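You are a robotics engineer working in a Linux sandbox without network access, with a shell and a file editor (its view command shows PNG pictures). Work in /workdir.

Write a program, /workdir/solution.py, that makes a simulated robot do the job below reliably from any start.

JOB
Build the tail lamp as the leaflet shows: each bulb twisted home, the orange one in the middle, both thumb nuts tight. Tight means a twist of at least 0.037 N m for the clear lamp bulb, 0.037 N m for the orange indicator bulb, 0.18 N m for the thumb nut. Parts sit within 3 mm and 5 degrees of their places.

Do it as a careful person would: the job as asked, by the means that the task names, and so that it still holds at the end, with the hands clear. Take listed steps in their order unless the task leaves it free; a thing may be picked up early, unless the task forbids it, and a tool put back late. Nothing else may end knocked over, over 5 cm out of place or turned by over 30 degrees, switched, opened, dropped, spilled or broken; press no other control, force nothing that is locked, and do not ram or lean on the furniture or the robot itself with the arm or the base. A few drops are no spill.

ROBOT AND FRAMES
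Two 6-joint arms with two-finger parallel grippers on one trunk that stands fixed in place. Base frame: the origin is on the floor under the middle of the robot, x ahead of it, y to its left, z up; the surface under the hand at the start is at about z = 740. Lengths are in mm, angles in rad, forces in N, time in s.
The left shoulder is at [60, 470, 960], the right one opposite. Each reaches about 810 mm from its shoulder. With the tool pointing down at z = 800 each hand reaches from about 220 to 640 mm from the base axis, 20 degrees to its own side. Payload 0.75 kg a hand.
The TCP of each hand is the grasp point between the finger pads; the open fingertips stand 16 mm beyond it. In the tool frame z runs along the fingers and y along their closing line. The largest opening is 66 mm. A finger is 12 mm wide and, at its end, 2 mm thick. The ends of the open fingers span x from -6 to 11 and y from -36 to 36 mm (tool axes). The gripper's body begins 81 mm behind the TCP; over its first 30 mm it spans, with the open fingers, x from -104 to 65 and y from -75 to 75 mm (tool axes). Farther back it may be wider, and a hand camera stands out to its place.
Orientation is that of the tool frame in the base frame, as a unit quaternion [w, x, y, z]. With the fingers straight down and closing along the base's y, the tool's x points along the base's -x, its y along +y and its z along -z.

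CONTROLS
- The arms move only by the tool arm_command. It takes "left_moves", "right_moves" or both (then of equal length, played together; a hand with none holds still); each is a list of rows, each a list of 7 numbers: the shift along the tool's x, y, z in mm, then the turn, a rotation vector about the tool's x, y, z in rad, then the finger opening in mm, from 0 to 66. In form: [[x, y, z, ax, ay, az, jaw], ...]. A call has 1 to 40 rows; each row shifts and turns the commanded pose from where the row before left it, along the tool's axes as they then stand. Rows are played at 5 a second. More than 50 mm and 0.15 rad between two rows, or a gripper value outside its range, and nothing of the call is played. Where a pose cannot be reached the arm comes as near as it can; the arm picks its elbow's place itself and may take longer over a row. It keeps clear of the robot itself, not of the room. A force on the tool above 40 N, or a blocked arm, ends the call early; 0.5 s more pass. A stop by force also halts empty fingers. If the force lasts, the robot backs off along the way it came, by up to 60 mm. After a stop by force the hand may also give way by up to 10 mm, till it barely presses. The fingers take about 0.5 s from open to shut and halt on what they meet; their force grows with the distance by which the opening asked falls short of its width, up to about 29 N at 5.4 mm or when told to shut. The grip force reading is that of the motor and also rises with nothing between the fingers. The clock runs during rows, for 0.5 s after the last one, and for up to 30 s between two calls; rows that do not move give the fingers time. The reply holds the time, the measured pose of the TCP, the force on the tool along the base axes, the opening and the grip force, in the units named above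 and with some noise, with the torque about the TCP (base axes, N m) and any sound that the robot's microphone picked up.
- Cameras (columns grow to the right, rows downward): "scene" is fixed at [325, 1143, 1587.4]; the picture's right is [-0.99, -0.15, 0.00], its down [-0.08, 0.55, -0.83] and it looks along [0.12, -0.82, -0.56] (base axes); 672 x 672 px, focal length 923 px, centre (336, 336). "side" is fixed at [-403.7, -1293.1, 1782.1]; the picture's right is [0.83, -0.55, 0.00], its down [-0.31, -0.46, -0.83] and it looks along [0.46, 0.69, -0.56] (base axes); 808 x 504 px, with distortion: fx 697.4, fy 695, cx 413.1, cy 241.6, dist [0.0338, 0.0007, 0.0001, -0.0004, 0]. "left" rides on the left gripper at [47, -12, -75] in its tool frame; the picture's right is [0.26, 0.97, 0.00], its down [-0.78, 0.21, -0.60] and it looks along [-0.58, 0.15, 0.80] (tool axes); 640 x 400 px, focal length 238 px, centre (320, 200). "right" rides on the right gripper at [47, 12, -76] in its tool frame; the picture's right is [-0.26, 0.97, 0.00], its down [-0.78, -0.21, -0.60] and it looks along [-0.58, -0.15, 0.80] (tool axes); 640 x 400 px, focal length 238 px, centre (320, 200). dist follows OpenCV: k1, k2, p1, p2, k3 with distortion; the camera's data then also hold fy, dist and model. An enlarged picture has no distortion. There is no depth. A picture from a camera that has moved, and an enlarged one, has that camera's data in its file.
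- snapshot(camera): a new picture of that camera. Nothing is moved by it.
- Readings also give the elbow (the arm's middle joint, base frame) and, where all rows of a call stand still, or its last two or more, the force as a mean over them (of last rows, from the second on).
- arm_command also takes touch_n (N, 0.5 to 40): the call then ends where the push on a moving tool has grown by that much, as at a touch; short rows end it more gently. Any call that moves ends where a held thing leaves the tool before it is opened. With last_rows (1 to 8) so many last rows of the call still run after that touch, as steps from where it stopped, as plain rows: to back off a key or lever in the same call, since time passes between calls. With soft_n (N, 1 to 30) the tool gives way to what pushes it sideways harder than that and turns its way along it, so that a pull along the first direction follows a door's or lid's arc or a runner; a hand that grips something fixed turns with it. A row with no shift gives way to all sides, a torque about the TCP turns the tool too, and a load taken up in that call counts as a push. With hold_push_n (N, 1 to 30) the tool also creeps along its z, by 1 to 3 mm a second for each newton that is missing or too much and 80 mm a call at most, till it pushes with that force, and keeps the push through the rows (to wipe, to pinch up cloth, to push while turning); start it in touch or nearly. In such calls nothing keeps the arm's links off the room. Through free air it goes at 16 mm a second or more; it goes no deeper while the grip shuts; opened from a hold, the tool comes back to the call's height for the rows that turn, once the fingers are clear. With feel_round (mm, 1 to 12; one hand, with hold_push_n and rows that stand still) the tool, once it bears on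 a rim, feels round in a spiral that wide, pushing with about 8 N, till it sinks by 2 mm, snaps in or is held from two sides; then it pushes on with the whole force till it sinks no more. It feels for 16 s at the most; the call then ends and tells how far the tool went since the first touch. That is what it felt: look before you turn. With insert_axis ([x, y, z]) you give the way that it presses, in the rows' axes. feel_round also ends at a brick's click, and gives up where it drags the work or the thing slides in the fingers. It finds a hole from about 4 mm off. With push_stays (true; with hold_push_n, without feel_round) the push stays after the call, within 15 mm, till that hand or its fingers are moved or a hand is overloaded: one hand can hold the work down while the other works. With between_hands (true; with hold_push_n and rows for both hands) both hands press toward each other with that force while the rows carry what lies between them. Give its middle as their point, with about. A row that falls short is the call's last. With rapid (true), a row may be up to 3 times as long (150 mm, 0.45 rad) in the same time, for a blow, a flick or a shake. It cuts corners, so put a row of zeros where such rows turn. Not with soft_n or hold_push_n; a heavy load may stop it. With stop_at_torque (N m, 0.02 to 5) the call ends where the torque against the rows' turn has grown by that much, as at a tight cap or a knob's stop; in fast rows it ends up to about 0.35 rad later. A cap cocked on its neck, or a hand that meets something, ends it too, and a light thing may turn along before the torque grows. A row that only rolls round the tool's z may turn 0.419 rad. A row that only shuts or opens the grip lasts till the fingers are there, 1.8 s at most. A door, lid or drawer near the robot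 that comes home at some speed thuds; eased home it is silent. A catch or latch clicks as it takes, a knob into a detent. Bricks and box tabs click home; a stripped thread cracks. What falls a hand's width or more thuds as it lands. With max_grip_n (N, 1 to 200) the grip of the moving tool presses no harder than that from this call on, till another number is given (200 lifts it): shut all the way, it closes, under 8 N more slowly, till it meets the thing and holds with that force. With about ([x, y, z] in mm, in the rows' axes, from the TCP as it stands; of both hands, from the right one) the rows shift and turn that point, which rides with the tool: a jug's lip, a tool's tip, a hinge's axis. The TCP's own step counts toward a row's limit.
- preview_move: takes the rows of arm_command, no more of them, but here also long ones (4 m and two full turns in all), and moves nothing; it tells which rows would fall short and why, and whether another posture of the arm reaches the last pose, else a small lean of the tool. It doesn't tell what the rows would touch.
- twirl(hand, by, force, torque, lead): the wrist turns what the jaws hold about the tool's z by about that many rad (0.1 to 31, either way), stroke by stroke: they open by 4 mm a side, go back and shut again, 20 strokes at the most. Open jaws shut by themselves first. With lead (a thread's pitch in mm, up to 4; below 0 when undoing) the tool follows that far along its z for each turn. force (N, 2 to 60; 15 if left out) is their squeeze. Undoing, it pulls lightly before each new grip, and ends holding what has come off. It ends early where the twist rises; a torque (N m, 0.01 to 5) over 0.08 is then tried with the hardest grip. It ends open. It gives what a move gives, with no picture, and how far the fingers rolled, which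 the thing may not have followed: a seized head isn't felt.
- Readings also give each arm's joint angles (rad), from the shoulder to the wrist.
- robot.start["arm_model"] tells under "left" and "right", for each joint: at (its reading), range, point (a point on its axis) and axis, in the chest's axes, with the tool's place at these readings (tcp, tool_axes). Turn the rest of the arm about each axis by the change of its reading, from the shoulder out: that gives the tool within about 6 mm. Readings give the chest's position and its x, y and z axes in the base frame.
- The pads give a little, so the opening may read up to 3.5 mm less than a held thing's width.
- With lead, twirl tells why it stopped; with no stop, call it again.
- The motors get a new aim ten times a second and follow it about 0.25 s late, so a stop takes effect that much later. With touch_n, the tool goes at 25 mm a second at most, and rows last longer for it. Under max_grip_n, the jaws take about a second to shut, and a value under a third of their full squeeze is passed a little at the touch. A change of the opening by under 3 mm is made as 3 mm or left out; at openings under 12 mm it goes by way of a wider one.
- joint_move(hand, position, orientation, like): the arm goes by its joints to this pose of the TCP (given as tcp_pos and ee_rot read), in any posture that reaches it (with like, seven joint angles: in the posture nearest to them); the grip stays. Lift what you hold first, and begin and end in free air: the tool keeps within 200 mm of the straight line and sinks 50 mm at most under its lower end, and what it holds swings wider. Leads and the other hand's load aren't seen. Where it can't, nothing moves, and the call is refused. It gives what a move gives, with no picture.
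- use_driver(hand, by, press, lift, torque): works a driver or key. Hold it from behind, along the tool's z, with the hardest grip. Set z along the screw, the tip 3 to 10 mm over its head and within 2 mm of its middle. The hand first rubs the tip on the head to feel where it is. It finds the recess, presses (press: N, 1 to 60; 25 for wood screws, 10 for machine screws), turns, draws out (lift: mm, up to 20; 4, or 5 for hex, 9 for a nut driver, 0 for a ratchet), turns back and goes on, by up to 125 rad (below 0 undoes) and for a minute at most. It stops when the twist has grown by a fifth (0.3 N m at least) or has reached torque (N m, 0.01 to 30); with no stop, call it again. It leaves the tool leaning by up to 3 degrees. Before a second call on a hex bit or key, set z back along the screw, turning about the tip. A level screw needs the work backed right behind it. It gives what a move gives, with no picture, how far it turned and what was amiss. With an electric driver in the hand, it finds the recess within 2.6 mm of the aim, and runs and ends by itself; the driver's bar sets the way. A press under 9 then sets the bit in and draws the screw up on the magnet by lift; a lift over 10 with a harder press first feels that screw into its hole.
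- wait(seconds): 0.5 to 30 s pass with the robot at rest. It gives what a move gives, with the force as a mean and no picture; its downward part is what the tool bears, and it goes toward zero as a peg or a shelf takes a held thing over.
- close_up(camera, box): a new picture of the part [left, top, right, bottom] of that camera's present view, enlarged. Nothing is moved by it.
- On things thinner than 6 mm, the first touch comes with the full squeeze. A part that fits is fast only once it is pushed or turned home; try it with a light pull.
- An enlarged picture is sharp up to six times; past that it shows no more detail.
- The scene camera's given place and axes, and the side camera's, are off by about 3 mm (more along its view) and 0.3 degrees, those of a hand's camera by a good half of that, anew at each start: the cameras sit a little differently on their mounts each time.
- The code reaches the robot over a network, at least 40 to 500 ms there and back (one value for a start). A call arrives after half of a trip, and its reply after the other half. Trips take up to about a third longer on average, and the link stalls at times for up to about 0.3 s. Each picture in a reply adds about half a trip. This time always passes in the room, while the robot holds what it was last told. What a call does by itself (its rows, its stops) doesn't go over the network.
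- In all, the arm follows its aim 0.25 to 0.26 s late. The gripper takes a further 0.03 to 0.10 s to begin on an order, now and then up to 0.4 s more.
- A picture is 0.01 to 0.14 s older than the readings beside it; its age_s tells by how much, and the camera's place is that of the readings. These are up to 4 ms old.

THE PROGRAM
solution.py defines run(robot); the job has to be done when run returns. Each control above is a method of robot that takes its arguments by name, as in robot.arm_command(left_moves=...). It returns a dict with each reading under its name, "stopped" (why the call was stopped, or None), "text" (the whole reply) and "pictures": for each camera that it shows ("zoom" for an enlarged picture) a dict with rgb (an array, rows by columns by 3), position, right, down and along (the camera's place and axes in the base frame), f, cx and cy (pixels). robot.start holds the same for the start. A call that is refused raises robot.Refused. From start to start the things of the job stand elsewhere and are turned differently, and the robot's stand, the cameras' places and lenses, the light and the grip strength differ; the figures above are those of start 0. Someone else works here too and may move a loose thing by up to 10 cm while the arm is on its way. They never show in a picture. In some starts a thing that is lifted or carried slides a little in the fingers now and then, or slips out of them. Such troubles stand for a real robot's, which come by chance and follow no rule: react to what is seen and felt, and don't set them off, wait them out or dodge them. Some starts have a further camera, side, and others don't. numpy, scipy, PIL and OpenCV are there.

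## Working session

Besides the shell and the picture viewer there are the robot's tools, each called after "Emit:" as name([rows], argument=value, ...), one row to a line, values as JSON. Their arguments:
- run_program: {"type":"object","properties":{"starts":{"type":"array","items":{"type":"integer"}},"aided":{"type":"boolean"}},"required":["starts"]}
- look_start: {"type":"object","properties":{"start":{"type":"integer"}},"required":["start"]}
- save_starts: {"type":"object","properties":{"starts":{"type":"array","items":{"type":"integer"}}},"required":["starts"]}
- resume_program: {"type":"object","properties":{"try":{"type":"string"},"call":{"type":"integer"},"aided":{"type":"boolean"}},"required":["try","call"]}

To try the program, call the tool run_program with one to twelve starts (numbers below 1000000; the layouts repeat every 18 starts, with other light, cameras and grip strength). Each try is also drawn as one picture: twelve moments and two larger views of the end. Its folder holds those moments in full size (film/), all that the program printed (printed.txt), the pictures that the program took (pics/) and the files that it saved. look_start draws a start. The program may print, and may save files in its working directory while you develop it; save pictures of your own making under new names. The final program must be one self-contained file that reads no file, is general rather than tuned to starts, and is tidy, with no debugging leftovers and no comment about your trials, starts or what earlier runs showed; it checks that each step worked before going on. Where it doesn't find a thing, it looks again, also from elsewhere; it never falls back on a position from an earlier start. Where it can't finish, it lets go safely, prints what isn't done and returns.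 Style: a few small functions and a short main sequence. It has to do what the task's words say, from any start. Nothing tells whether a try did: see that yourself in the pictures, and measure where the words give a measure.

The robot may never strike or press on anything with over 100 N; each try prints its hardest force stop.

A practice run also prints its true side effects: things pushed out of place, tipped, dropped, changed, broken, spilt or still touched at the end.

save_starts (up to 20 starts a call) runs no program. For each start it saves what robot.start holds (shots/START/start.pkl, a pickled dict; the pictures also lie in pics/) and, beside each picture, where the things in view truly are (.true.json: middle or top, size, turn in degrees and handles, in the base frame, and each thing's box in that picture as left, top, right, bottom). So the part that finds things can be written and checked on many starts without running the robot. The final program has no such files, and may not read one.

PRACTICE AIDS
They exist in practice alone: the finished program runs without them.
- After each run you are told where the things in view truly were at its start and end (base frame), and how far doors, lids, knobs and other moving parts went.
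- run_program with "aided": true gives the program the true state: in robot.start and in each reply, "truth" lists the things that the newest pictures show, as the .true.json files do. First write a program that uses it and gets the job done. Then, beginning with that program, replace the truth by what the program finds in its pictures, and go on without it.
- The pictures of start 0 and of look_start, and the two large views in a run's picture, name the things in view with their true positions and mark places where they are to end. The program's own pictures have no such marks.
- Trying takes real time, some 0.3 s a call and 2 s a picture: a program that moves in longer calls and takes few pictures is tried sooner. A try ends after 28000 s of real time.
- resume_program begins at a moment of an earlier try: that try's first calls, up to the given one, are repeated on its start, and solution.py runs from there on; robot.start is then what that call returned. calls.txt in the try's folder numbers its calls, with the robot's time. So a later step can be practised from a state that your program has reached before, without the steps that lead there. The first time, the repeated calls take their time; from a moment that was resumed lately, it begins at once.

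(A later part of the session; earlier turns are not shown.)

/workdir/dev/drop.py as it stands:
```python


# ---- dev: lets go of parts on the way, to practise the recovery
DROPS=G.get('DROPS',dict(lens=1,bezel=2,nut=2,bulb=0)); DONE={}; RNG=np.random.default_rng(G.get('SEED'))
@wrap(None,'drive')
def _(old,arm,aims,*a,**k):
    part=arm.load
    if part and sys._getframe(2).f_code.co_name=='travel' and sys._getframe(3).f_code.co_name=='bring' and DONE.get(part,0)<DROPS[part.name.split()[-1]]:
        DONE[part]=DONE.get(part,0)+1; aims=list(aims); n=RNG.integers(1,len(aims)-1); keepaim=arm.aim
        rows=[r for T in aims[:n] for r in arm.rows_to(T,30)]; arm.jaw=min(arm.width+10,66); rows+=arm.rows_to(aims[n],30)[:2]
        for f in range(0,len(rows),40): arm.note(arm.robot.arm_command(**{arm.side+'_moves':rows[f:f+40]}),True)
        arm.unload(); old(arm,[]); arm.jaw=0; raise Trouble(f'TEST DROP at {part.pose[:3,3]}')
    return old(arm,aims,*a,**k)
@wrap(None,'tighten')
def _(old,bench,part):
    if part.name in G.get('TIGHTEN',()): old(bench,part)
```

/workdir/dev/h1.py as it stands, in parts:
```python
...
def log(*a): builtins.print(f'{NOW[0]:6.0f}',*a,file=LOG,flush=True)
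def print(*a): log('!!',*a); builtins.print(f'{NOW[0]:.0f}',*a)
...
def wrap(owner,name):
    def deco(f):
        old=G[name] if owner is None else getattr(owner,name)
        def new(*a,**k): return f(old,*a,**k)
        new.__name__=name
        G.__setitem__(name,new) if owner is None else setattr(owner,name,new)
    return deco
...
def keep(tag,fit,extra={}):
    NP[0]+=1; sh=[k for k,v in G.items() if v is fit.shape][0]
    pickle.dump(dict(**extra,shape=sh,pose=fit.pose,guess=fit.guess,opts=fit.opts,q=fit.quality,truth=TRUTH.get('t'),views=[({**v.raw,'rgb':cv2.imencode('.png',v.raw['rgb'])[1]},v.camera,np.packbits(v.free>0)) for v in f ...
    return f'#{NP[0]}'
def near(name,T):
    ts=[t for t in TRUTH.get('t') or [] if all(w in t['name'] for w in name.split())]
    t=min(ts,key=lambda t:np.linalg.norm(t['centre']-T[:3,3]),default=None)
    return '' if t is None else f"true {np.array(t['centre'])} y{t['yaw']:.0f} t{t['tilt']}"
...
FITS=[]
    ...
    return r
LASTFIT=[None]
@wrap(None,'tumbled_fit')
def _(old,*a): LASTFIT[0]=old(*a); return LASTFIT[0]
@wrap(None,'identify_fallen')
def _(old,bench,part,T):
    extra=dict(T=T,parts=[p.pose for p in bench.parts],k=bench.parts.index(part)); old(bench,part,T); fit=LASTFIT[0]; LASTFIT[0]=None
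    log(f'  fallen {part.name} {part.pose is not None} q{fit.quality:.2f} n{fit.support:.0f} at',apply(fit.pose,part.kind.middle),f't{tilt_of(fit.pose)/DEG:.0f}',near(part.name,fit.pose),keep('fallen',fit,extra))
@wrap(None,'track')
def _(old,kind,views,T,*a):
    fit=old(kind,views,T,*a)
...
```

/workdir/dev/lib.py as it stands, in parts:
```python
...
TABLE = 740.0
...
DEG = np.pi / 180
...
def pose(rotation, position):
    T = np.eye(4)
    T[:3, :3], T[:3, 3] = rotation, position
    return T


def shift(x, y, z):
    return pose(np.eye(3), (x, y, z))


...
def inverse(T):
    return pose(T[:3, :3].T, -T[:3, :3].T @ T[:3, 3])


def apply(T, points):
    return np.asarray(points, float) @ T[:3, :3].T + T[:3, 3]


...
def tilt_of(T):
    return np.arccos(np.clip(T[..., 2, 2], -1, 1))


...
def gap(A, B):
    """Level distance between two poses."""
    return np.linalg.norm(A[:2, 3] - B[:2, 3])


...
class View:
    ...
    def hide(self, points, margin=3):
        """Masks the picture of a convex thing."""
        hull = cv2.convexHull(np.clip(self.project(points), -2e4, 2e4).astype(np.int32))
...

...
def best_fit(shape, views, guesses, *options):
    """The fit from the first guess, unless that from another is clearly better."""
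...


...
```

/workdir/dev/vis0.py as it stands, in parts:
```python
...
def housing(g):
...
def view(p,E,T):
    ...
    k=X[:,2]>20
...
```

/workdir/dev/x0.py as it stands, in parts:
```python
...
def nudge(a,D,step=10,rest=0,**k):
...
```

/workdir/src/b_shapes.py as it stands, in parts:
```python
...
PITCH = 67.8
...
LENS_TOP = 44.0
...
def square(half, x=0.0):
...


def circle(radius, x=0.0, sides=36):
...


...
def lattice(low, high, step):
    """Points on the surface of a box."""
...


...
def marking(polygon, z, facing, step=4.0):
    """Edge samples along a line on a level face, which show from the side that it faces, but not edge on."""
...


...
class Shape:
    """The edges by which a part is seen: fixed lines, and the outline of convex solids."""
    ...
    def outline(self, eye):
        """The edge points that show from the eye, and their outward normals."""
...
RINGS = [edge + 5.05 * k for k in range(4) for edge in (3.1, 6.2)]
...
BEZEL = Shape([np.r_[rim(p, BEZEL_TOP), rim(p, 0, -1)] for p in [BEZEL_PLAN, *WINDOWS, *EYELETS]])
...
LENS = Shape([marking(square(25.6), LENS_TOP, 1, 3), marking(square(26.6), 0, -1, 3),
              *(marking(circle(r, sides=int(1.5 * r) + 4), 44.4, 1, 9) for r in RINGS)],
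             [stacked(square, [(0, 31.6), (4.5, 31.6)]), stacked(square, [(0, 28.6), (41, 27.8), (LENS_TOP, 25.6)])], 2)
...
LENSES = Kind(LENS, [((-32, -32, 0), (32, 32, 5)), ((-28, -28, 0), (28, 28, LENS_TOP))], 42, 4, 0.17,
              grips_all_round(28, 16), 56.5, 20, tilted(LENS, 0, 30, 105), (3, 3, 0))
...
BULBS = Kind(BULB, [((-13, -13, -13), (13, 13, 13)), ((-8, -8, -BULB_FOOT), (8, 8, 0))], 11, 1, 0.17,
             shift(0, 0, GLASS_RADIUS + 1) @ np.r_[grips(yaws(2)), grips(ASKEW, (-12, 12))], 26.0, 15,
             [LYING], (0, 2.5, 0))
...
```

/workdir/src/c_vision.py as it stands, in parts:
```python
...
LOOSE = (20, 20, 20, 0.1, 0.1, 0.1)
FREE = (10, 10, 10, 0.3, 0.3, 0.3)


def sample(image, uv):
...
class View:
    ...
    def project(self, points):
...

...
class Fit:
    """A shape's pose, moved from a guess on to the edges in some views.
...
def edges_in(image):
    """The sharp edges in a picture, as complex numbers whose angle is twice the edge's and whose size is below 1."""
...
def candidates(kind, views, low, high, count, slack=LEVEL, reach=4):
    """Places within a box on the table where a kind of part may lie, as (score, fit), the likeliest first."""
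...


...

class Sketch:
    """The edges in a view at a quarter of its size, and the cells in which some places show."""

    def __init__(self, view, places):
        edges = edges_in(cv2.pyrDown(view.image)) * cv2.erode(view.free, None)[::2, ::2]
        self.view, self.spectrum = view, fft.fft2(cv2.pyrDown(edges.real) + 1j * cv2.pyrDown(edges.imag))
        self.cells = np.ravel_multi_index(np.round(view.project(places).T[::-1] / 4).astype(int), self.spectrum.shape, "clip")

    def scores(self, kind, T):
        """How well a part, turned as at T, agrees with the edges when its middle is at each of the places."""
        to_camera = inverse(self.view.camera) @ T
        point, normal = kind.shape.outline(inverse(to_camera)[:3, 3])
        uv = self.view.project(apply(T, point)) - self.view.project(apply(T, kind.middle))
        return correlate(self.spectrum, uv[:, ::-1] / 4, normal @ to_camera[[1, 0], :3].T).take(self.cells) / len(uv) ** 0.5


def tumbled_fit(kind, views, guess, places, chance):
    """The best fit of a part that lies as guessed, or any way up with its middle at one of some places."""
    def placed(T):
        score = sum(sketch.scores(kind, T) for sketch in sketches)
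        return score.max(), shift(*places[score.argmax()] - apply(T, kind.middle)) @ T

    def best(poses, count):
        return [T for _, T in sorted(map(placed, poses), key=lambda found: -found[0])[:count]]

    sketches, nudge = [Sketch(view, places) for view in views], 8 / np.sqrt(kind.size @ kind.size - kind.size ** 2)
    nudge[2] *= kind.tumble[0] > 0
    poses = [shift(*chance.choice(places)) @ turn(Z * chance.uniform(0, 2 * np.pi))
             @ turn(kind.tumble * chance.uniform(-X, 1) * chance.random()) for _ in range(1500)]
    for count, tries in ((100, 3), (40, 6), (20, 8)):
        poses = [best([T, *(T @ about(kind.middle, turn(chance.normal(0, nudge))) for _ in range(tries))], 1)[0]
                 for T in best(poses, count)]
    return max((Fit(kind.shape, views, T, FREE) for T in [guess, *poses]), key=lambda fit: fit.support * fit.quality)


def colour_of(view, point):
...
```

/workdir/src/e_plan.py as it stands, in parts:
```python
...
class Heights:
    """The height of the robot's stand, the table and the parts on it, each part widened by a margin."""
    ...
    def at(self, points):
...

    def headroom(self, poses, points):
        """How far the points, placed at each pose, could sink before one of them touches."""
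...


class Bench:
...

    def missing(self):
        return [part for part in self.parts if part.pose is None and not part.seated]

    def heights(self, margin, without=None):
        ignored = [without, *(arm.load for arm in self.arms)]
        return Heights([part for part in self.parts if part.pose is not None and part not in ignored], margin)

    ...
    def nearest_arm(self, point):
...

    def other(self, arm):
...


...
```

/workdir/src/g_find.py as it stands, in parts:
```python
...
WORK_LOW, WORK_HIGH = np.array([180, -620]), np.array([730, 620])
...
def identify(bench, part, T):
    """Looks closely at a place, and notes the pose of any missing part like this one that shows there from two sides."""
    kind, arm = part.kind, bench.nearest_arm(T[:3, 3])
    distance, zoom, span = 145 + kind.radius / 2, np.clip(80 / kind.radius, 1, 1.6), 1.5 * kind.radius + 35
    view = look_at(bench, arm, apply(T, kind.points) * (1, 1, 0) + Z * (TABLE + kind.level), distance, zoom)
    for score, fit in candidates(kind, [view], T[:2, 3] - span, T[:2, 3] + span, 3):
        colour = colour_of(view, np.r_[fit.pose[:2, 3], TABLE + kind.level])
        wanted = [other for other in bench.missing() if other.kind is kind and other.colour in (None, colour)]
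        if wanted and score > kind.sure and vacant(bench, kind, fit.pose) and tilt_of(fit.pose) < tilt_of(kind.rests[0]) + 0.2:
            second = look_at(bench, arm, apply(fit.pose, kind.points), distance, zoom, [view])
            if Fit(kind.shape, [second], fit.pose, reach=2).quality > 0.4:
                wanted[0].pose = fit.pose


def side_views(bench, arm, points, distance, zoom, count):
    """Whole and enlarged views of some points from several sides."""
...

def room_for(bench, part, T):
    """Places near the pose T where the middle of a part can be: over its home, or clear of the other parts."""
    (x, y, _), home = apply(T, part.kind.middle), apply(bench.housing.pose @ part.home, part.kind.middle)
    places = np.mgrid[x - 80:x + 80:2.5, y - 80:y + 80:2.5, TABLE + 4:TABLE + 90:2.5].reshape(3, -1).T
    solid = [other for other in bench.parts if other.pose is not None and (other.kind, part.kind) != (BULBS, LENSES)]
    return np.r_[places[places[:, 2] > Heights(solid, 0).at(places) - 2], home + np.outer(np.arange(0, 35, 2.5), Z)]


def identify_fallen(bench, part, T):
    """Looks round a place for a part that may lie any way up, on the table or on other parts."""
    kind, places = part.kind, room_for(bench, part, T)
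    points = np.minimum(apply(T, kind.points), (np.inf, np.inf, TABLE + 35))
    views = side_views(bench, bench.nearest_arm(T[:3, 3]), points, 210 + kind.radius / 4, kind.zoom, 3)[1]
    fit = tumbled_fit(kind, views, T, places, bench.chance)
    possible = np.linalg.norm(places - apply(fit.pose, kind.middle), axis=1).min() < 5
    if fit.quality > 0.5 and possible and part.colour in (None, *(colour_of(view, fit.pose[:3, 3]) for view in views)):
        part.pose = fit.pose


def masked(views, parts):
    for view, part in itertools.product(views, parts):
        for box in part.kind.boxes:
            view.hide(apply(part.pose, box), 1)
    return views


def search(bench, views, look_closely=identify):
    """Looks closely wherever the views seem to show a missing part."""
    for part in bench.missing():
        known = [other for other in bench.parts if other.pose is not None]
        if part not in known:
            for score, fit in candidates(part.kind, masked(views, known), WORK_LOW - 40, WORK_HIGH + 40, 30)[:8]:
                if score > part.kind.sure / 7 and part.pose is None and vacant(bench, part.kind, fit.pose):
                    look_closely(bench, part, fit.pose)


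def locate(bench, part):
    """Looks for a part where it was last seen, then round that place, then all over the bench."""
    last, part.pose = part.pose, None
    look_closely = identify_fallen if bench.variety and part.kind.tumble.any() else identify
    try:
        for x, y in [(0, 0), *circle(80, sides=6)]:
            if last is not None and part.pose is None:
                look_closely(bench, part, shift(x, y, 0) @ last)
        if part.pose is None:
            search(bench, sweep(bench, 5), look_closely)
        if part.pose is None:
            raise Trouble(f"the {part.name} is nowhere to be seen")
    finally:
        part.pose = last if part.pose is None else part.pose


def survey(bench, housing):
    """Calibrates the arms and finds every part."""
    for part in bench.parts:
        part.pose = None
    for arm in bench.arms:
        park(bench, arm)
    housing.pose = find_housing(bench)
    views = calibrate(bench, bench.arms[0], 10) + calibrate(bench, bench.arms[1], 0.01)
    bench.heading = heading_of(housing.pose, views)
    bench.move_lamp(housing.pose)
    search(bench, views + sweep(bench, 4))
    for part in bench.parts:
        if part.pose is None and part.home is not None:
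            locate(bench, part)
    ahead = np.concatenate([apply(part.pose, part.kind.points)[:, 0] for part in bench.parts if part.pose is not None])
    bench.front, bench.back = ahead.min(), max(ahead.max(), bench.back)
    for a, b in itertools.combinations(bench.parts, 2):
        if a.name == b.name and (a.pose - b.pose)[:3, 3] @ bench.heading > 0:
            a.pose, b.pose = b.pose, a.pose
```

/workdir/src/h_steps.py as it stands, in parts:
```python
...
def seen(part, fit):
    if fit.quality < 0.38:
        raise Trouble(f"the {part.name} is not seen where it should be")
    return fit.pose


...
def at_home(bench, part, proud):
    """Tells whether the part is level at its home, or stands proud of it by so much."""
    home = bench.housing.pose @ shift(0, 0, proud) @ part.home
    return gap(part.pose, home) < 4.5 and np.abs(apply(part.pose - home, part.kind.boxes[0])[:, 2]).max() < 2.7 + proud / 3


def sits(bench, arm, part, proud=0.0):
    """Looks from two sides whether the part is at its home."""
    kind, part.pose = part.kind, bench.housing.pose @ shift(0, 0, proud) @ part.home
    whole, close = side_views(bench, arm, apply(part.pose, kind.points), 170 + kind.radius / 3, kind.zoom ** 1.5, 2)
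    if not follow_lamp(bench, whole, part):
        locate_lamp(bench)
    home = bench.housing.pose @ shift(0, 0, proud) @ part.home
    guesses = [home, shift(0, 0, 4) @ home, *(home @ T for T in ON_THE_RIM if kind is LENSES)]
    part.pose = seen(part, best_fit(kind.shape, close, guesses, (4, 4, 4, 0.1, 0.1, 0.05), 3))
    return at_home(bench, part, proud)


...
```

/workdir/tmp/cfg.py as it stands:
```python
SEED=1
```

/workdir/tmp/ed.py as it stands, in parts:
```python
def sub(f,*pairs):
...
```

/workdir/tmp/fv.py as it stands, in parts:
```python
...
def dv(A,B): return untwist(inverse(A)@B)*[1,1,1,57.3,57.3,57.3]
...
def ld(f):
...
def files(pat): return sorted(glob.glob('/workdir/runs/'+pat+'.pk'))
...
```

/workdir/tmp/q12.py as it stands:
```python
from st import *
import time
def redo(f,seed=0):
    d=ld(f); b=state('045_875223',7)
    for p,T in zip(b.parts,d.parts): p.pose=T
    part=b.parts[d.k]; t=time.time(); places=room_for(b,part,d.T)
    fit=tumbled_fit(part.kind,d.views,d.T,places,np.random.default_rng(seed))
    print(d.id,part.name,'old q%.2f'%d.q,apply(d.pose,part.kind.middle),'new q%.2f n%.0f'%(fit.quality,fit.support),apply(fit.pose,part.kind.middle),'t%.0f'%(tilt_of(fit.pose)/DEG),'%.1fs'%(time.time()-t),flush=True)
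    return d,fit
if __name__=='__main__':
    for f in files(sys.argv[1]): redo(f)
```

```bash
cd /workdir && grep -h "shove" runs/04[35]*/log.txt | cut -c8-90; grep -h "sits .* lens" runs/045*/log.txt | cut -c8-150
```

```text
  shove 3x [-0.7  0.3] [ 0.9 -0.9 -1.2  0.1] Fz -2.1
  shove 10x [0.9 1.4] [ 6.3 -3.   3.2 -0. ] Fz -1.8
  shove 10x [ 1.7 -2.5] [ 2.7  4.3 -0.8  0. ] Fz 1.3
  shove 3x [ 0.3 -0.6] [ 1.2 -1.2 -1.2 -0. ] Fz -3.4
  shove 10x [0.5 1.2] [ 3.   3.  -3.7  0. ] Fz -3.5
  shove 10x [1.1 2.3] [ 4.1  2.6 -3.5 -0.3] Fz 1.2
  shove 10x [1.  0.9] [ 2.4 -3.5  3.   0.1] Fz 0.0
  shove 10x [2.9 1.2] [ 3.5 -4.1  3.6  0.3] Fz -1.1
  shove 10x [1.4 2. ] [ 6.9 -4.1  3.9 -0.1] Fz -1.5
  shove 10x [1.4 0.8] [ 5.9 -2.6  3.9 -0.1] Fz 1.2
  shove 10x [1.6 1.8] [ 5.8 -2.6  4.3  0.1] Fz -1.6
  shove 7x [ 0.3 -0.5] [ 1.5 -1.4 -0.6 -0.1] Fz -3.5
  shove 10x [1.7 1.4] [ 8.1 -3.9  3.9  0.1] Fz 3.4
  shove 4x [0.3 0.4] [ 3.1 -1.1 -1.5 -0. ] Fz -1.3
  shove 2x [-0.5 -0.4] [ 0.   1.1 -1.4 -0.1] Fz -1.3
  shove 10x [0.4 1.9] [ 2.7 -3.3  2.2  0.1] Fz -1.3
  shove 10x [0.7 1.9] [ 4.1 -3.3  2.6 -0.2] Fz -1.1
  shove 10x [-1.1  0.7] [ 0.8  2.2 -1.3 -0.2] Fz -0.2
  shove 10x [-0.1  0.5] [ 1.7  2.2 -2.6 -0.3] Fz 0.1
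  shove 5x [0.1 0.3] [ 1.6 -0.9 -0.8  0. ] Fz -2.5
  shove 6x [-0.4  0.1] [ 2.5 -1.1 -1.5  0. ] Fz -1.2
  shove 10x [0.3 1.3] [ 3.7  3.2 -4.3 -0.3] Fz -0.9
  shove 10x [1.  0.9] [ 5.2 -2.8  2.9 -0.2] Fz 0.4
  shove 5x [-0.8 -0.1] [ 2.3 -1.5 -1.1  0.3] Fz -0.6
  shove 10x [-1.1 -1.2] [-0.6 -1.7 -1.4 -0.1] Fz -2.0
  shove 5x [-0.3 -0.6] [2.9 1.3 0.8 0.2] Fz 1.9
  shove 10x [1.  0.3] [ 3.5  2.6 -3.4 -0.3] Fz -3.3
  shove 4x [-0.8 -0.7] [ 0.9 -1.1 -1.3 -0.2] Fz -2.9
  shove 10x [1.3 1.6] [ 3.6 -3.5  2.9  0. ] Fz -1.1
  shove 6x [-1.9 -0.4] [-0.3 -1.3 -1.4  0.2] Fz -1.4
  shove 10x [1.4 1.2] [ 5.8 -3.7  2.8  0.1] Fz 1.6
  shove 10x [1.9 1.3] [ 6.9 -4.5  3.4 -0.3] Fz -0.3
  shove 8x [-0.3 -1.7] [ 0.1  2.6 -1.2  0.3] Fz -2.4
  shove 4x [0.3 0.3] [ 2.3 -1.  -1.  -0.1] Fz -1.7
  shove 10x [-0.1  0.1] [-2.8 -2.  -0.6 -0. ] Fz -0.2
  shove 10x [0.5 2.6] [3.9 3.7 3.6 0.3] Fz -1.2
  shove 10x [1.  0.1] [ 3.4 -2.6  3.4  0.3] Fz -2.0
  shove 3x [ 0.4 -0.8] [ 0.6 -1.3 -1.2 -0.2] Fz -3.0
  shove 10x [2.1 1.3] [ 3.3 -4.4  3.7 -0.1] Fz 1.0
  shove 10x [ 0.5 -0.3] [-0.5 -1.3 -0.9  0.1] Fz -2.2
  sits True red lens q0.43 n334 at [415.1  84.  759.7] d [ 0.4 -1.2 -1.3 -2.1 -0.2 -0.8] true [411.  95. 778.] y1 t0 #63
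  sits True orange lens q0.42 n326 at [416.2  18.  759.4] d [ 0.3  0.7 -1.7  0.1 -0.7  0.5] true [412.  29. 778.] y-89 t0 #69
  sits True clear lens q0.44 n341 at [411.2 -46.5 758.9] d [-2.6 -3.  -1.8 -5.1  3.1  0.2] true [411. -38. 778.] y91 t0 #75
  sits True red lens q0.44 n344 at [417.   64.7 759.2] d [ 0.7 -2.1 -1.6 -2.5 -1.  -2. ] true [414.  66. 778.] y-95 t0 #91
  sits True orange lens q0.46 n358 at [416.   -2.6 759.5] d [ 0.1  1.7 -1.9  1.1  0.2  0.9] true [409.  -3. 778.] y176 t0 #97
  sits True clear lens q0.38 n285 at [405.  -66.7 758.4] d [-0.9 -2.  -2.5 -3.3  1.8 -2. ] true [401. -68. 778.] y-5 t0 #103
  sits True red lens q0.54 n423 at [323.6 100.7 760.5] d [-1.4  0.3 -0.3 -1.   3.2  0. ] true [327.  96. 778.] y-14 t0 #73
  sits True orange lens q0.38 n294 at [341.9 165.8 761. ] d [ 0.4 -0.4  0.1 -0.2  1.   0.3] true [345. 160. 778.] y-103 t0 #79
  sits True clear lens q0.42 n324 at [358.5 229.  759.8] d [-1.6 -2.6 -0.6 -4.4  3.3 -0.1] true [359. 225. 778.] y166 t0 #85
  sits True red lens q0.46 n358 at [394.7 172.1 758.8] d [ 2.1 -2.8 -1.8 -3.7 -2.   0.2] true [398. 168. 778.] y0 t0 #62
  sits True orange lens q0.41 n316 at [397.8 106.3 759.6] d [ 0.2  0.  -1.1 -0.9 -0.7  0.4] true [399. 101. 778.] y0 t0 #72
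  sits True clear lens q0.38 n295 at [393.6  40.6 759.5] d [ 0.8 -2.5 -1.  -3.8 -0.5 -0. ] true [395.  36. 778.] y-1 t0 #78
  sits True red lens q0.50 n389 at [500.2  54.  759.5] d [-0.7 -0.4 -1.6 -0.8  0.3  1.3] true [498.  60. 778.] y94 t0 #67
  sits True orange lens q0.52 n404 at [503.2 -13.1 757.6] d [-1.2 -1.7 -3.3 -3.   0.9 -0.8] true [503.  -7. 778.] y94 t0 #73
  sits True clear lens q0.50 n390 at [503.1 -81.5 759.6] d [-3.1 -2.3 -1.  -2.7  3.8 -0.6] true [504. -78. 778.] y93 t0 #79
  sits True red lens q0.52 n407 at [342.8 -24.8 759.1] d [ 0.1 -0.6 -1.9 -0.2  0.3 -0.9] true [344. -30. 778.] y-19 t0 #70
  sits False orange lens q0.60 n470 at [365.2  39.4 761.4] d [ 0.1 -0.5  0.8  1.3 -1.6  0.4] true [366.  35. 784.] y-109 t8 #79
  sits False orange lens q0.59 n455 at [365.5  39.3 762. ] d [ 0.3 -0.7  1.3  1.1 -1.4  0.5] true [366.  35. 784.] y-109 t8 #82
  sits True orange lens q0.39 n296 at [365.9  38.9 759.7] d [-0.3 -1.  -1.3 -0.2  0.4  0.1] true [366.  34. 778.] y-109 t0 #87
  sits True clear lens q0.41 n315 at [386.1 102.5 760.2] d [-1.8 -0.3 -0.6 -1.1  2.2  0.5] true [388. 100. 778.] y161 t0 #105
  sits True red lens q0.60 n469 at [416.9 168.1 758.5] d [ 0.4 -1.9 -2.1 -2.9 -0.3  1. ] true [413. 168. 778.] y-96 t0 #64
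  sits True orange lens q0.49 n385 at [412.5 101.5 759.2] d [-0.9  0.9 -1.6  0.1  1.   0.8] true [407. 101. 778.] y84 t0 #70
  sits True clear lens q0.42 n325 at [402.3  33.4 759.5] d [ 1.  -0.  -1.3 -0.7 -0.9 -0. ] true [398.  35. 778.] y-7 t0 #76
```

```bash
cd /workdir/tmp && python3 - <<'E'
from ed import sub
sub('src/c_vision.py',
('class Sketch:','    def scores'),'''class Sketch:
    """The edges in a view that known parts do not explain, at a quarter of its size, and the cells in which some places show."""

    def __init__(self, view, places, known):
        free = view.free.copy()
        for part in known:
            points = apply(part.pose, part.kind.shape.outline(apply(inverse(part.pose), view.camera[:3, 3]))[0])
            for u, v in np.clip(view.project(points), -99, 9999).astype(int):
                cv2.circle(free, (u, v), 4, 0, -1)
        edges = edges_in(cv2.pyrDown(view.image)) * cv2.erode(free, None)[::2, ::2]
        self.view, self.spectrum = view, fft.fft2(cv2.pyrDown(edges.real) + 1j * cv2.pyrDown(edges.imag))
        self.cells = np.ravel_multi_index(np.round(view.project(places).T[::-1] / 4).astype(int), self.spectrum.shape, "clip")

''',
('def tumbled_fit','    def placed'),'''def tumbled_fits(kind, sketches, places, guesses, chance):
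    """Fits of a part that lies as guessed, or any way up with its middle at one of some places."""
''',
'''    sketches, nudge = [Sketch(view, places) for view in views], 8 / np.sqrt(kind.size @ kind.size - kind.size ** 2)
    nudge[2] *= kind.tumble[0] > 0
''','''    nudge = 8 / np.sqrt(kind.size @ kind.size - kind.size ** 2) * (1, 1, kind.tumble[0] > 0)
''',
'((100, 3), (40, 6), (20, 8))','((300, 0), (100, 3), (40, 6), (20, 8))',
'''    return max((Fit(kind.shape, views, T, FREE) for T in [guess, *poses]), key=lambda fit: fit.support * fit.quality)
''','''    return [Fit(kind.shape, [sketch.view for sketch in sketches], T, FREE) for T in guesses + poses]
''')
sub('src/g_find.py',('def room_for','def masked'),'''def room_for(bench, part, T):
    """Places near the pose T where the middle of a part can be: over its home, or clear of the other parts."""
    (x, y, _), home = apply(T, part.kind.middle), apply(bench.housing.pose @ part.home, part.kind.middle)
    places = np.mgrid[x - 80:x + 80:2.5, y - 80:y + 80:2.5, TABLE + 4:TABLE + 90:2.5].reshape(3, -1).T
    solid = [other for other in bench.known() if (other.kind, part.kind) != (BULBS, LENSES)]
    clear = (places[:, 2] > Heights(solid, 0).at(places) - 2) & (places[:, 0] < WORK_HIGH[0])
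    return np.r_[places[clear], home + np.outer(np.arange(0, 35, 2.5), Z)]


def can_rest(bench, kind, T, places):
    """Tells whether a part at the pose T has its middle at one of the places and lies on something."""
    return (np.linalg.norm(places - apply(T, kind.middle), axis=1).min() < 5
            and bench.heights(4).headroom(T, kind.points) < 6 and apply(T, kind.points)[:, 2].min() > TABLE - 9)


def identify_fallen(bench, part, T):
    """Looks round a place for a part that may lie any way up, and notes its pose if fresh views bear it out."""
    def views_of(T, distance, count):
        points = np.minimum(apply(T, kind.points), (np.inf, np.inf, TABLE + 50))
        return side_views(bench, bench.nearest_arm(T[:3, 3]), points, distance + kind.radius / 4, kind.zoom, count)[1]

    kind, places = part.kind, room_for(bench, part, T)
    sketches = [Sketch(view, places, bench.known()) for view in views_of(T, 210, 3)]
    fits = tumbled_fits(kind, sketches, places, [T, bench.housing.pose @ part.home], bench.chance)
    fits = [fit for fit in fits if fit.quality > 0.38 and can_rest(bench, kind, fit.pose, places)]
    if fits:
        found = max(fits, key=lambda fit: fit.support * fit.quality).pose
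        views = views_of(found, 180, 2)
        fit = Fit(kind.shape, views, found, NEAR, 2)
        if fit.quality > 0.45 and part.colour in (None, *(colour_of(view, apply(found, kind.middle)) for view in views)):
            part.pose = fit.pose


''',
'''        known = [other for other in bench.parts if other.pose is not None]
        if part not in known:
            for score, fit in candidates(part.kind, masked(views, known), WORK_LOW - 40, WORK_HIGH + 40, 30)[:8]:''','''        if part.pose is None:
            for score, fit in candidates(part.kind, masked(views, bench.known()), WORK_LOW - 40, WORK_HIGH + 40, 30)[:8]:''',
'''for part in bench.parts if part.pose is not None])''','''for part in bench.known()])''')
sub('src/c_vision.py','FREE = (10','NEAR = (4, 4, 4, 0.1, 0.1, 0.05)\nFREE = (10')
sub('src/e_plan.py','''    def missing(self):''','''    def known(self):
        return [part for part in self.parts if part.pose is not None]

    def missing(self):''','''for part in self.parts if part.pose is not None and part not in ignored]''','''for part in self.known() if part not in ignored]''')
sub('src/h_steps.py','(4, 4, 4, 0.1, 0.1, 0.05), 3','NEAR, 3',
'''    return gap(part.pose, home) < 4.5 and np.abs(apply(part.pose - home, part.kind.boxes[0])[:, 2]).max() < 2.7 + proud / 3
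''','''    above = apply(part.pose - home, part.kind.boxes[0])[:, 2]
    return gap(part.pose, home) < 4.5 and max(above.max(), -above.mean()) < 2.7 + proud / 3
''')
sub('dev/h1.py',("LASTFIT=[None]","@wrap(None,'track')"),'''LASTFIT=[None]
@wrap(None,'tumbled_fits')
def _(old,*a): r=old(*a); LASTFIT[0]=max(r,key=lambda f:f.support*f.quality); return r
@wrap(None,'identify_fallen')
def _(old,bench,part,T):
    extra=dict(T=T,parts=[p.pose for p in bench.parts],k=bench.parts.index(part)); old(bench,part,T); fit=LASTFIT[0]; LASTFIT[0]=None; c=FITS[0]
    log(f'  fallen {part.name} {part.pose is not None} q{fit.quality:.2f} n{fit.support:.0f} at',apply(fit.pose,part.kind.middle),f't{tilt_of(fit.pose)/DEG:.0f}',near(part.name,fit.pose),keep('fallen',fit,extra))
    if len(c.views)==2: log(f'    confirm q{c.quality:.2f} n{c.support:.0f} at',apply(c.pose,part.kind.middle),f't{tilt_of(c.pose)/DEG:.0f}',keep('confirm',c))
''')
sub('tmp/q12.py',"fit=tumbled_fit(part.kind,d.views,d.T,places,np.random.default_rng(seed))","fits=tumbled_fits(part.kind,[Sketch(v,places,b.known()) for v in d.views],places,[d.T,b.housing.pose@part.home],np.random.default_rng(seed)); fit=max(fits,key=lambda f:f.support*f.quality*(.01+can_rest(b,part.kind,f.pose,places))); print(can_rest(b,part.kind,fit.pose,places),end=' ')")
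E
../dev/mk.sh; python3 q12.py '048*/f*fallen*'; python3 reg.py '04[58]*/f*_[sprc][iea][tcfn]*_[LN][EU]*'
```

```text
True 048_875223:5 red lens old q0.71 [468.9 264.6 766.3] new q0.71 n781 [469.  264.5 766.3] t20 12.3s
True 048_875223:16 orange lens old q0.46 [390.1 177.5 804.8] new q0.82 n286 [299.  223.8 769.6] t96 12.1s
True 048_875223:17 orange lens old q0.50 [418.4 159.  800.3] new q0.37 n332 [408.2 102.8 770.7] t4 12.0s
True 048_875223:18 orange lens old q0.32 [424.5 240.8 785.6] new q0.64 n34 [410.4 103.4 769.9] t1 11.5s
True 048_875223:19 orange lens old q0.68 [298.9 223.7 769.8] new q0.70 n373 [298.7 223.7 769.8] t96 13.2s
True 048_875223:23 orange lens old q0.68 [293.5 212.5 769.5] new q0.89 n351 [293.7 212.7 770. ] t97 11.4s
True 048_875223:26 orange lens old q0.73 [311.3 182.8 753.7] new q0.72 n833 [311.2 182.8 753.7] t0 12.0s
True 048_875223:30 orange lens old q0.58 [405.7 103.8 772.6] new q0.57 n655 [405.8 103.7 772.6] t6 13.7s
True 048_875223:41 clear lens old q0.71 [423.3 133.3 814.4] new q0.71 n815 [423.3 133.3 814.4] t0 12.3s
True 048_875223:48 clear lens old q0.60 [476.5  54.7 802. ] new q0.46 n533 [401.8  36.9 769.4] t1 11.9s
True 048_875223:51 clear lens old q0.54 [557.2  -2.2 758.9] new q0.72 n730 [401.2  37.1 768.7] t1 12.8s
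True 048_875223:53 clear lens old q0.44 [566.5  63.  772.2] new q0.62 n180 [400.5  37.6 771.3] t3 12.1s
True 048_875223:54 clear lens old q0.59 [716.9  30.  782.9] new q0.44 n146 [706.1  68.5 774.2] t52 12.5s
True 048_875223:56 clear lens old q0.51 [721.7  85.5 778. ] new q0.26 n104 [718.8  29.8 783.2] t130 10.7s
True 048_875223:58 clear lens old q0.72 [794.6  85.6 831.4] new q0.34 n193 [729.   95.9 777.8] t157 10.7s
True 048_875223:60 clear lens old q0.63 [715.3  85.6 791.6] new q0.39 n432 [729.   14.3 772.2] t33 10.5s
True 048_875223:62 clear lens old q0.68 [791.2  66.1 830.7] new q0.36 n201 [726.4  95.9 780.3] t162 11.0s
True 048_875223:64 clear lens old q0.68 [719.6  87.8 788.3] new q0.43 n158 [726.5  91.3 776.3] t55 11.1s
cand_LENS1             56 old 0.12 0.82 new 0.12 0.82 moved 0.0 0.0
cand_NUT1              76 old 0.10 0.62 new 0.10 0.62 moved 0.0 0.6
centred_NUT1           194 old 0.70 0.80 new 0.70 0.80 moved 0.0 0.0
pick_LENS1             40 old 0.03 0.71 new 0.03 0.72 moved 0.0 0.5
pick_NUT1              17 old 0.61 0.85 new 0.61 0.85 moved 0.0 0.0
refit_load_LENS1       61 old 0.31 0.75 new 0.03 0.74 moved 0.0 4.7
refit_load_NUT1        29 old 0.60 0.85 new 0.69 0.86 moved 0.0 1.0
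sits_LENS2             26 old 0.38 0.49 new 0.38 0.49 moved 0.0 0.0
sits_NUT2              19 old 0.18 0.86 new 0.18 0.86 moved 0.0 0.0
```

```bash
cd /workdir/tmp; cat > q14.py <<'E'
from fv import *
TOP=Shape([marking(square(25.6), LENS_TOP, 1, 3),*(marking(circle(r, sides=int(1.5 * r) + 4), 44.4, 1, 9) for r in RINGS[2:])])
for f in files('04[58]*/f*sits_LENS'):
    d=ld(f); n=int(d.id.split(':')[1]); H=None
    for k in (1,2,3):
        t=ld(d.id.split(':')[0]+f':{n-k}')
        if t.shape=='HOUSING': H=t.pose; break
    out=[]
    for x in (-PITCH,0,PITCH):
        home=H@shift(x,0,16); fit=Fit(LENS,d.views,home,NEAR,2); top=[Fit(TOP,[v],fit.pose,(.5,.5,.5,.01,.01,.01),.8) for v in d.views]
        if fit.count>350: out.append(f"{'*' if gap(home,d.pose)<12 else ' '}{colour_of(d.views[0],apply(home,[18,18,44]))[:3]} q{fit.quality:.2f} n{fit.count} top {top[0].quality:.2f} {top[1].quality:.2f}")
    print(d.id.ljust(15),' | '.join(out))
E
python3 q14.py
```

```text
045_301508:63   *red q0.78 n775 top 0.78 0.77 |  cle q0.35 n511 top 0.26 0.29
045_301508:69    red q0.66 n652 top 0.73 0.80 | *ora q0.77 n773 top 0.85 0.77
045_301508:75    ora q0.66 n681 top 0.65 0.55 | *cle q0.59 n770 top 0.40 0.62
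045_423118:91   *red q0.75 n776 top 0.74 0.74 |  cle q0.37 n686 top 0.30 0.27 |  uns q0.32 n478 top 0.26 0.17
045_423118:97    red q0.68 n627 top 0.64 0.68 | *ora q0.76 n770 top 0.75 0.66
045_423118:103   ora q0.68 n726 top 0.61 0.62 | *cle q0.54 n759 top 0.25 0.63
045_625445:73   *red q0.80 n771 top 0.77 0.73 |  uns q0.35 n400 top 0.20 0.22
045_625445:79    red q0.67 n767 top 0.60 0.59 | *ora q0.69 n771 top 0.64 0.64
045_625445:85    ora q0.69 n696 top 0.57 0.60 | *cle q0.68 n771 top 0.50 0.71
045_734978:62   *red q0.74 n773 top 0.65 0.72 |  cle q0.31 n646 top 0.24 0.25 |  uns q0.30 n383 top 0.00 0.21
045_734978:72    red q0.64 n736 top 0.73 0.48 | *ora q0.75 n775 top 0.72 0.66
045_734978:78    ora q0.73 n563 top 0.65 0.64 | *cle q0.62 n773 top 0.40 0.72
045_769338:67   *red q0.82 n775 top 0.86 0.88
045_769338:73    red q0.70 n777 top 0.62 0.66 | *ora q0.66 n778 top 0.70 0.43
045_769338:79    red q0.63 n373 top 0.77 0.77 |  ora q0.60 n710 top 0.67 0.47 | *cle q0.62 n771 top 0.47 0.51
045_872997:70   *red q0.80 n773 top 0.84 0.84 |  cle q0.21 n775 top 0.23 0.18 |  uns q0.25 n415 top 0.13 0.17
045_872997:79    red q0.60 n584 top 0.71 0.45 | *ora q0.29 n775 top 0.24 0.24 |  cle q0.25 n503 top 0.21 0.15
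045_872997:82    red q0.63 n609 top 0.74 0.45 | *ora q0.29 n772 top 0.27 0.20 |  cle q0.30 n522 top 0.21 0.24
045_872997:87    red q0.60 n669 top 0.49 0.53 | *ora q0.73 n776 top 0.73 0.62 |  uns q0.21 n360 top 0.00 0.13
045_872997:105   ora q0.53 n765 top 0.49 0.41 | *cle q0.63 n770 top 0.41 0.57
045_875223:64   *red q0.70 n769 top 0.72 0.74 |  uns q0.36 n621 top 0.39 0.34
045_875223:70    red q0.62 n706 top 0.71 0.50 | *ora q0.79 n773 top 0.74 0.77 |  uns q0.27 n380 top 0.27 0.17
045_875223:76    ora q0.73 n660 top 0.66 0.68 | *cle q0.68 n772 top 0.52 0.67
048_875223:11   *red q0.77 n769 top 0.77 0.78 |  cle q0.39 n691 top 0.26 0.41 |  cle q0.35 n561 top 0.21 0.25
048_875223:36    red q0.75 n648 top 0.68 0.81 | *ora q0.81 n770 top 0.77 0.73
048_875223:46    ora q0.67 n607 top 0.62 0.59 | *cle q0.55 n771 top 0.34 0.49
```

```bash
cd /workdir && python3 - <<'E'
import re,glob,collections,numpy as np
R=collections.defaultdict(list)
for f in glob.glob('runs/04[358]*/log.txt'):
    for l in open(f):
        m=re.match(r'\s*\d+\s+(\w+) (?:True |False )?([a-z ]+?) q([\d.]+)',l)
        if m: R[m[1],m[2]].append(float(m[3]))
for k,v in sorted(R.items()): print(k,len(v),np.sort(v)[:10],np.median(v))
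E
```

```text
('bring', 'housing') 50 [0.63 0.66 0.74 0.75 0.75 0.76 0.76 0.76 0.81 0.81] 0.905
('centred', 'clear bulb') 165 [0.43 0.52 0.53 0.55 0.55 0.56 0.57 0.57 0.57 0.57] 0.66
('centred', 'nut') 329 [0.69 0.7  0.7  0.71 0.71 0.71 0.71 0.71 0.72 0.72] 0.8
('centred', 'orange bulb') 80 [0.51 0.51 0.52 0.52 0.52 0.52 0.52 0.53 0.53 0.53] 0.59
('pick', 'bezel') 35 [0.7  0.7  0.72 0.74 0.75 0.8  0.8  0.8  0.81 0.82] 0.93
('pick', 'clear bulb') 35 [0.66 0.69 0.7  0.72 0.72 0.72 0.74 0.75 0.75 0.75] 0.77
('pick', 'clear lens') 20 [0.12 0.7  0.71 0.74 0.75 0.79 0.79 0.82 0.84 0.85] 0.85
('pick', 'nut') 32 [0.61 0.7  0.74 0.74 0.76 0.78 0.79 0.8  0.82 0.83] 0.88
('pick', 'orange bulb') 21 [0.59 0.6  0.6  0.6  0.61 0.62 0.64 0.65 0.68 0.69] 0.7
('pick', 'orange lens') 21 [0.07 0.12 0.61 0.65 0.65 0.67 0.68 0.68 0.69 0.7 ] 0.7
('pick', 'red lens') 18 [0.03 0.68 0.7  0.71 0.73 0.74 0.75 0.76 0.78 0.8 ] 0.79
('refit_load', 'bezel') 46 [0.75 0.75 0.76 0.77 0.77 0.77 0.78 0.78 0.78 0.78] 0.86
('refit_load', 'clear bulb') 66 [0.48 0.59 0.61 0.61 0.62 0.62 0.63 0.63 0.64 0.66] 0.765
('refit_load', 'clear lens') 33 [0.31 0.5  0.58 0.59 0.6  0.61 0.63 0.63 0.64 0.64] 0.71
('refit_load', 'nut') 56 [0.6  0.71 0.75 0.75 0.76 0.76 0.76 0.76 0.79 0.79] 0.88
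('refit_load', 'orange bulb') 37 [0.43 0.45 0.51 0.53 0.57 0.61 0.62 0.64 0.65 0.65] 0.75
('refit_load', 'orange lens') 34 [0.63 0.63 0.66 0.67 0.7  0.7  0.71 0.71 0.72 0.72] 0.78
('refit_load', 'red lens') 31 [0.34 0.62 0.66 0.67 0.67 0.68 0.72 0.72 0.72 0.74] 0.79
('sits', 'bezel') 11 [0.34 0.39 0.42 0.43 0.45 0.46 0.47 0.48 0.51 0.52] 0.46
('sits', 'clear bulb') 54 [0.46 0.58 0.59 0.66 0.67 0.67 0.7  0.7  0.7  0.71] 0.74
('sits', 'clear lens') 14 [0.32 0.37 0.38 0.38 0.39 0.39 0.41 0.42 0.42 0.42] 0.415
('sits', 'nut') 40 [0.   0.18 0.44 0.52 0.54 0.6  0.82 0.88 0.89 0.9 ] 0.945
('sits', 'orange bulb') 28 [0.49 0.59 0.61 0.63 0.65 0.65 0.66 0.66 0.66 0.67] 0.7
('sits', 'orange lens') 16 [0.38 0.39 0.41 0.42 0.42 0.43 0.45 0.46 0.48 0.49] 0.47
('sits', 'red lens') 14 [0.42 0.43 0.44 0.46 0.5  0.51 0.52 0.52 0.52 0.52] 0.52
('start_nut', 'housing') 25 [0.15 0.29 0.47 0.49 0.57 0.73 0.74 0.78 0.8  0.8 ] 0.85
```

```bash
cd /workdir/tmp && cat > q15.py <<'E'
from fv import *
for f in files('04[358]*/f*sits_BEZEL'):
    d=ld(f); n=int(d.id.split(':')[1]); t=ld(d.id.split(':')[0]+f':{n-1}')
    home=t.pose@shift(0,0,22); fit=best_fit(BEZEL,d.views,[home,shift(0,0,4)@home],NEAR,3); q=fit.quality; r=dv(home,fit.pose)
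    for v in d.views:
        for x in(-1,0,1): v.hide(apply(t.pose@shift(x*PITCH,0,16),lattice((-28,-28,14),(28,28,44),60)),1)
    fit=best_fit(BEZEL,d.views,[home,shift(0,0,4)@home],NEAR,3)
    print(d.id,t.shape,'%.2f'%q,r,'masked %.2f'%fit.quality,dv(home,fit.pose))
E
python3 q15.py
```

```text
043_59:78 LAMP 0.52 [ 0.2 -0.2 -0.5 -1.2 -0.   0.2] masked 0.72 [ 0.3 -0.2 -0.8 -1.3 -0.1  0.2]
043_60:81 LAMP 0.55 [ 0.4  0.3 -0.5  0.8  0.2  0.1] masked 0.78 [-0.2  0.2 -0.9 -0.1 -0.2  0.1]
043_61:82 LAMP 0.52 [ 0.   0.2 -0.3  0.7  0.2  0.2] masked 0.72 [ 0.1  0.2 -0.6  0.9  0.2  0.1]
043_65:97 LAMP 0.61 [ 0.9 -0.1 -0.2 -0.3  0.2 -0.1] masked 0.78 [ 0.6 -0.  -0.6 -0.6  0.1 -0.1]
043_66:85 LAMP 0.54 [-1.3 -0.2 -1.  -1.1 -0.   0. ] masked 0.83 [-1.4 -0.2 -1.2 -1.4 -0.1  0. ]
045_301508:85 LAMP 0.57 [-0.7 -0.1 -0.2 -0.1 -0.1  0. ] masked 0.78 [-0.4  0.  -0.5 -0.3  0.   0.1]
045_423118:109 LAMP 0.51 [ 0.3 -0.1 -0.5 -0.6 -0.   0. ] masked 0.78 [ 0.3 -0.  -0.8 -0.8 -0.1  0. ]
045_625445:91 LAMP 0.55 [ 0.4  0.2 -0.3  0.3  0.  -0. ] masked 0.83 [ 0.7  0.3 -1.   1.1 -0.   0. ]
045_734978:84 LAMP 0.55 [-0.3  0.2  0.2  0.  -0.1  0.2] masked 0.78 [-0.3  0.2 -0.  -0.2 -0.2  0.1]
045_769338:85 LAMP 0.50 [ 0.  -0.1 -0.2  0.5  0.   0.3] masked 0.74 [-0.7 -0.  -0.5 -0.3 -0.6  0.2]
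045_872997:111 LAMP 0.48 [-0.  -0.   0.  -0.   0.1 -0. ] masked 0.70 [-0.1 -0.1 -0.5  0.2 -0.1 -0. ]
```

```bash
cd /workdir/tmp && python3 - <<'E'
from ed import sub
sub('src/c_vision.py','FREE = (10, 10, 10, 0.3, 0.3, 0.3)\n','FREE = (10, 10, 10, 0.3, 0.3, 0.3)\nCONVINCING = 0.42\n')
sub('src/h_steps.py','fit.quality < 0.38','fit.quality < CONVINCING')
sub('src/g_find.py','fit.quality > 0.45 and','fit.quality > CONVINCING and','reach=2).quality > 0.4:','reach=2).quality > CONVINCING:')
E
cd ..; echo "DROPS=dict(lens=1,bezel=2,nut=1,bulb=0); TIGHTEN=('nut','clear bulb','orange bulb')" > tmp/cfg.py && dev/mk.sh tmp/cfg.py dev/h1.py dev/drop.py; python3 -c "print([(n,n%18) for n in (34381,549453,293962,765751,610232,158015)])"
```

```text
[(34381, 1), (549453, 3), (293962, 4), (765751, 13), (610232, 14), (158015, 11)]
```

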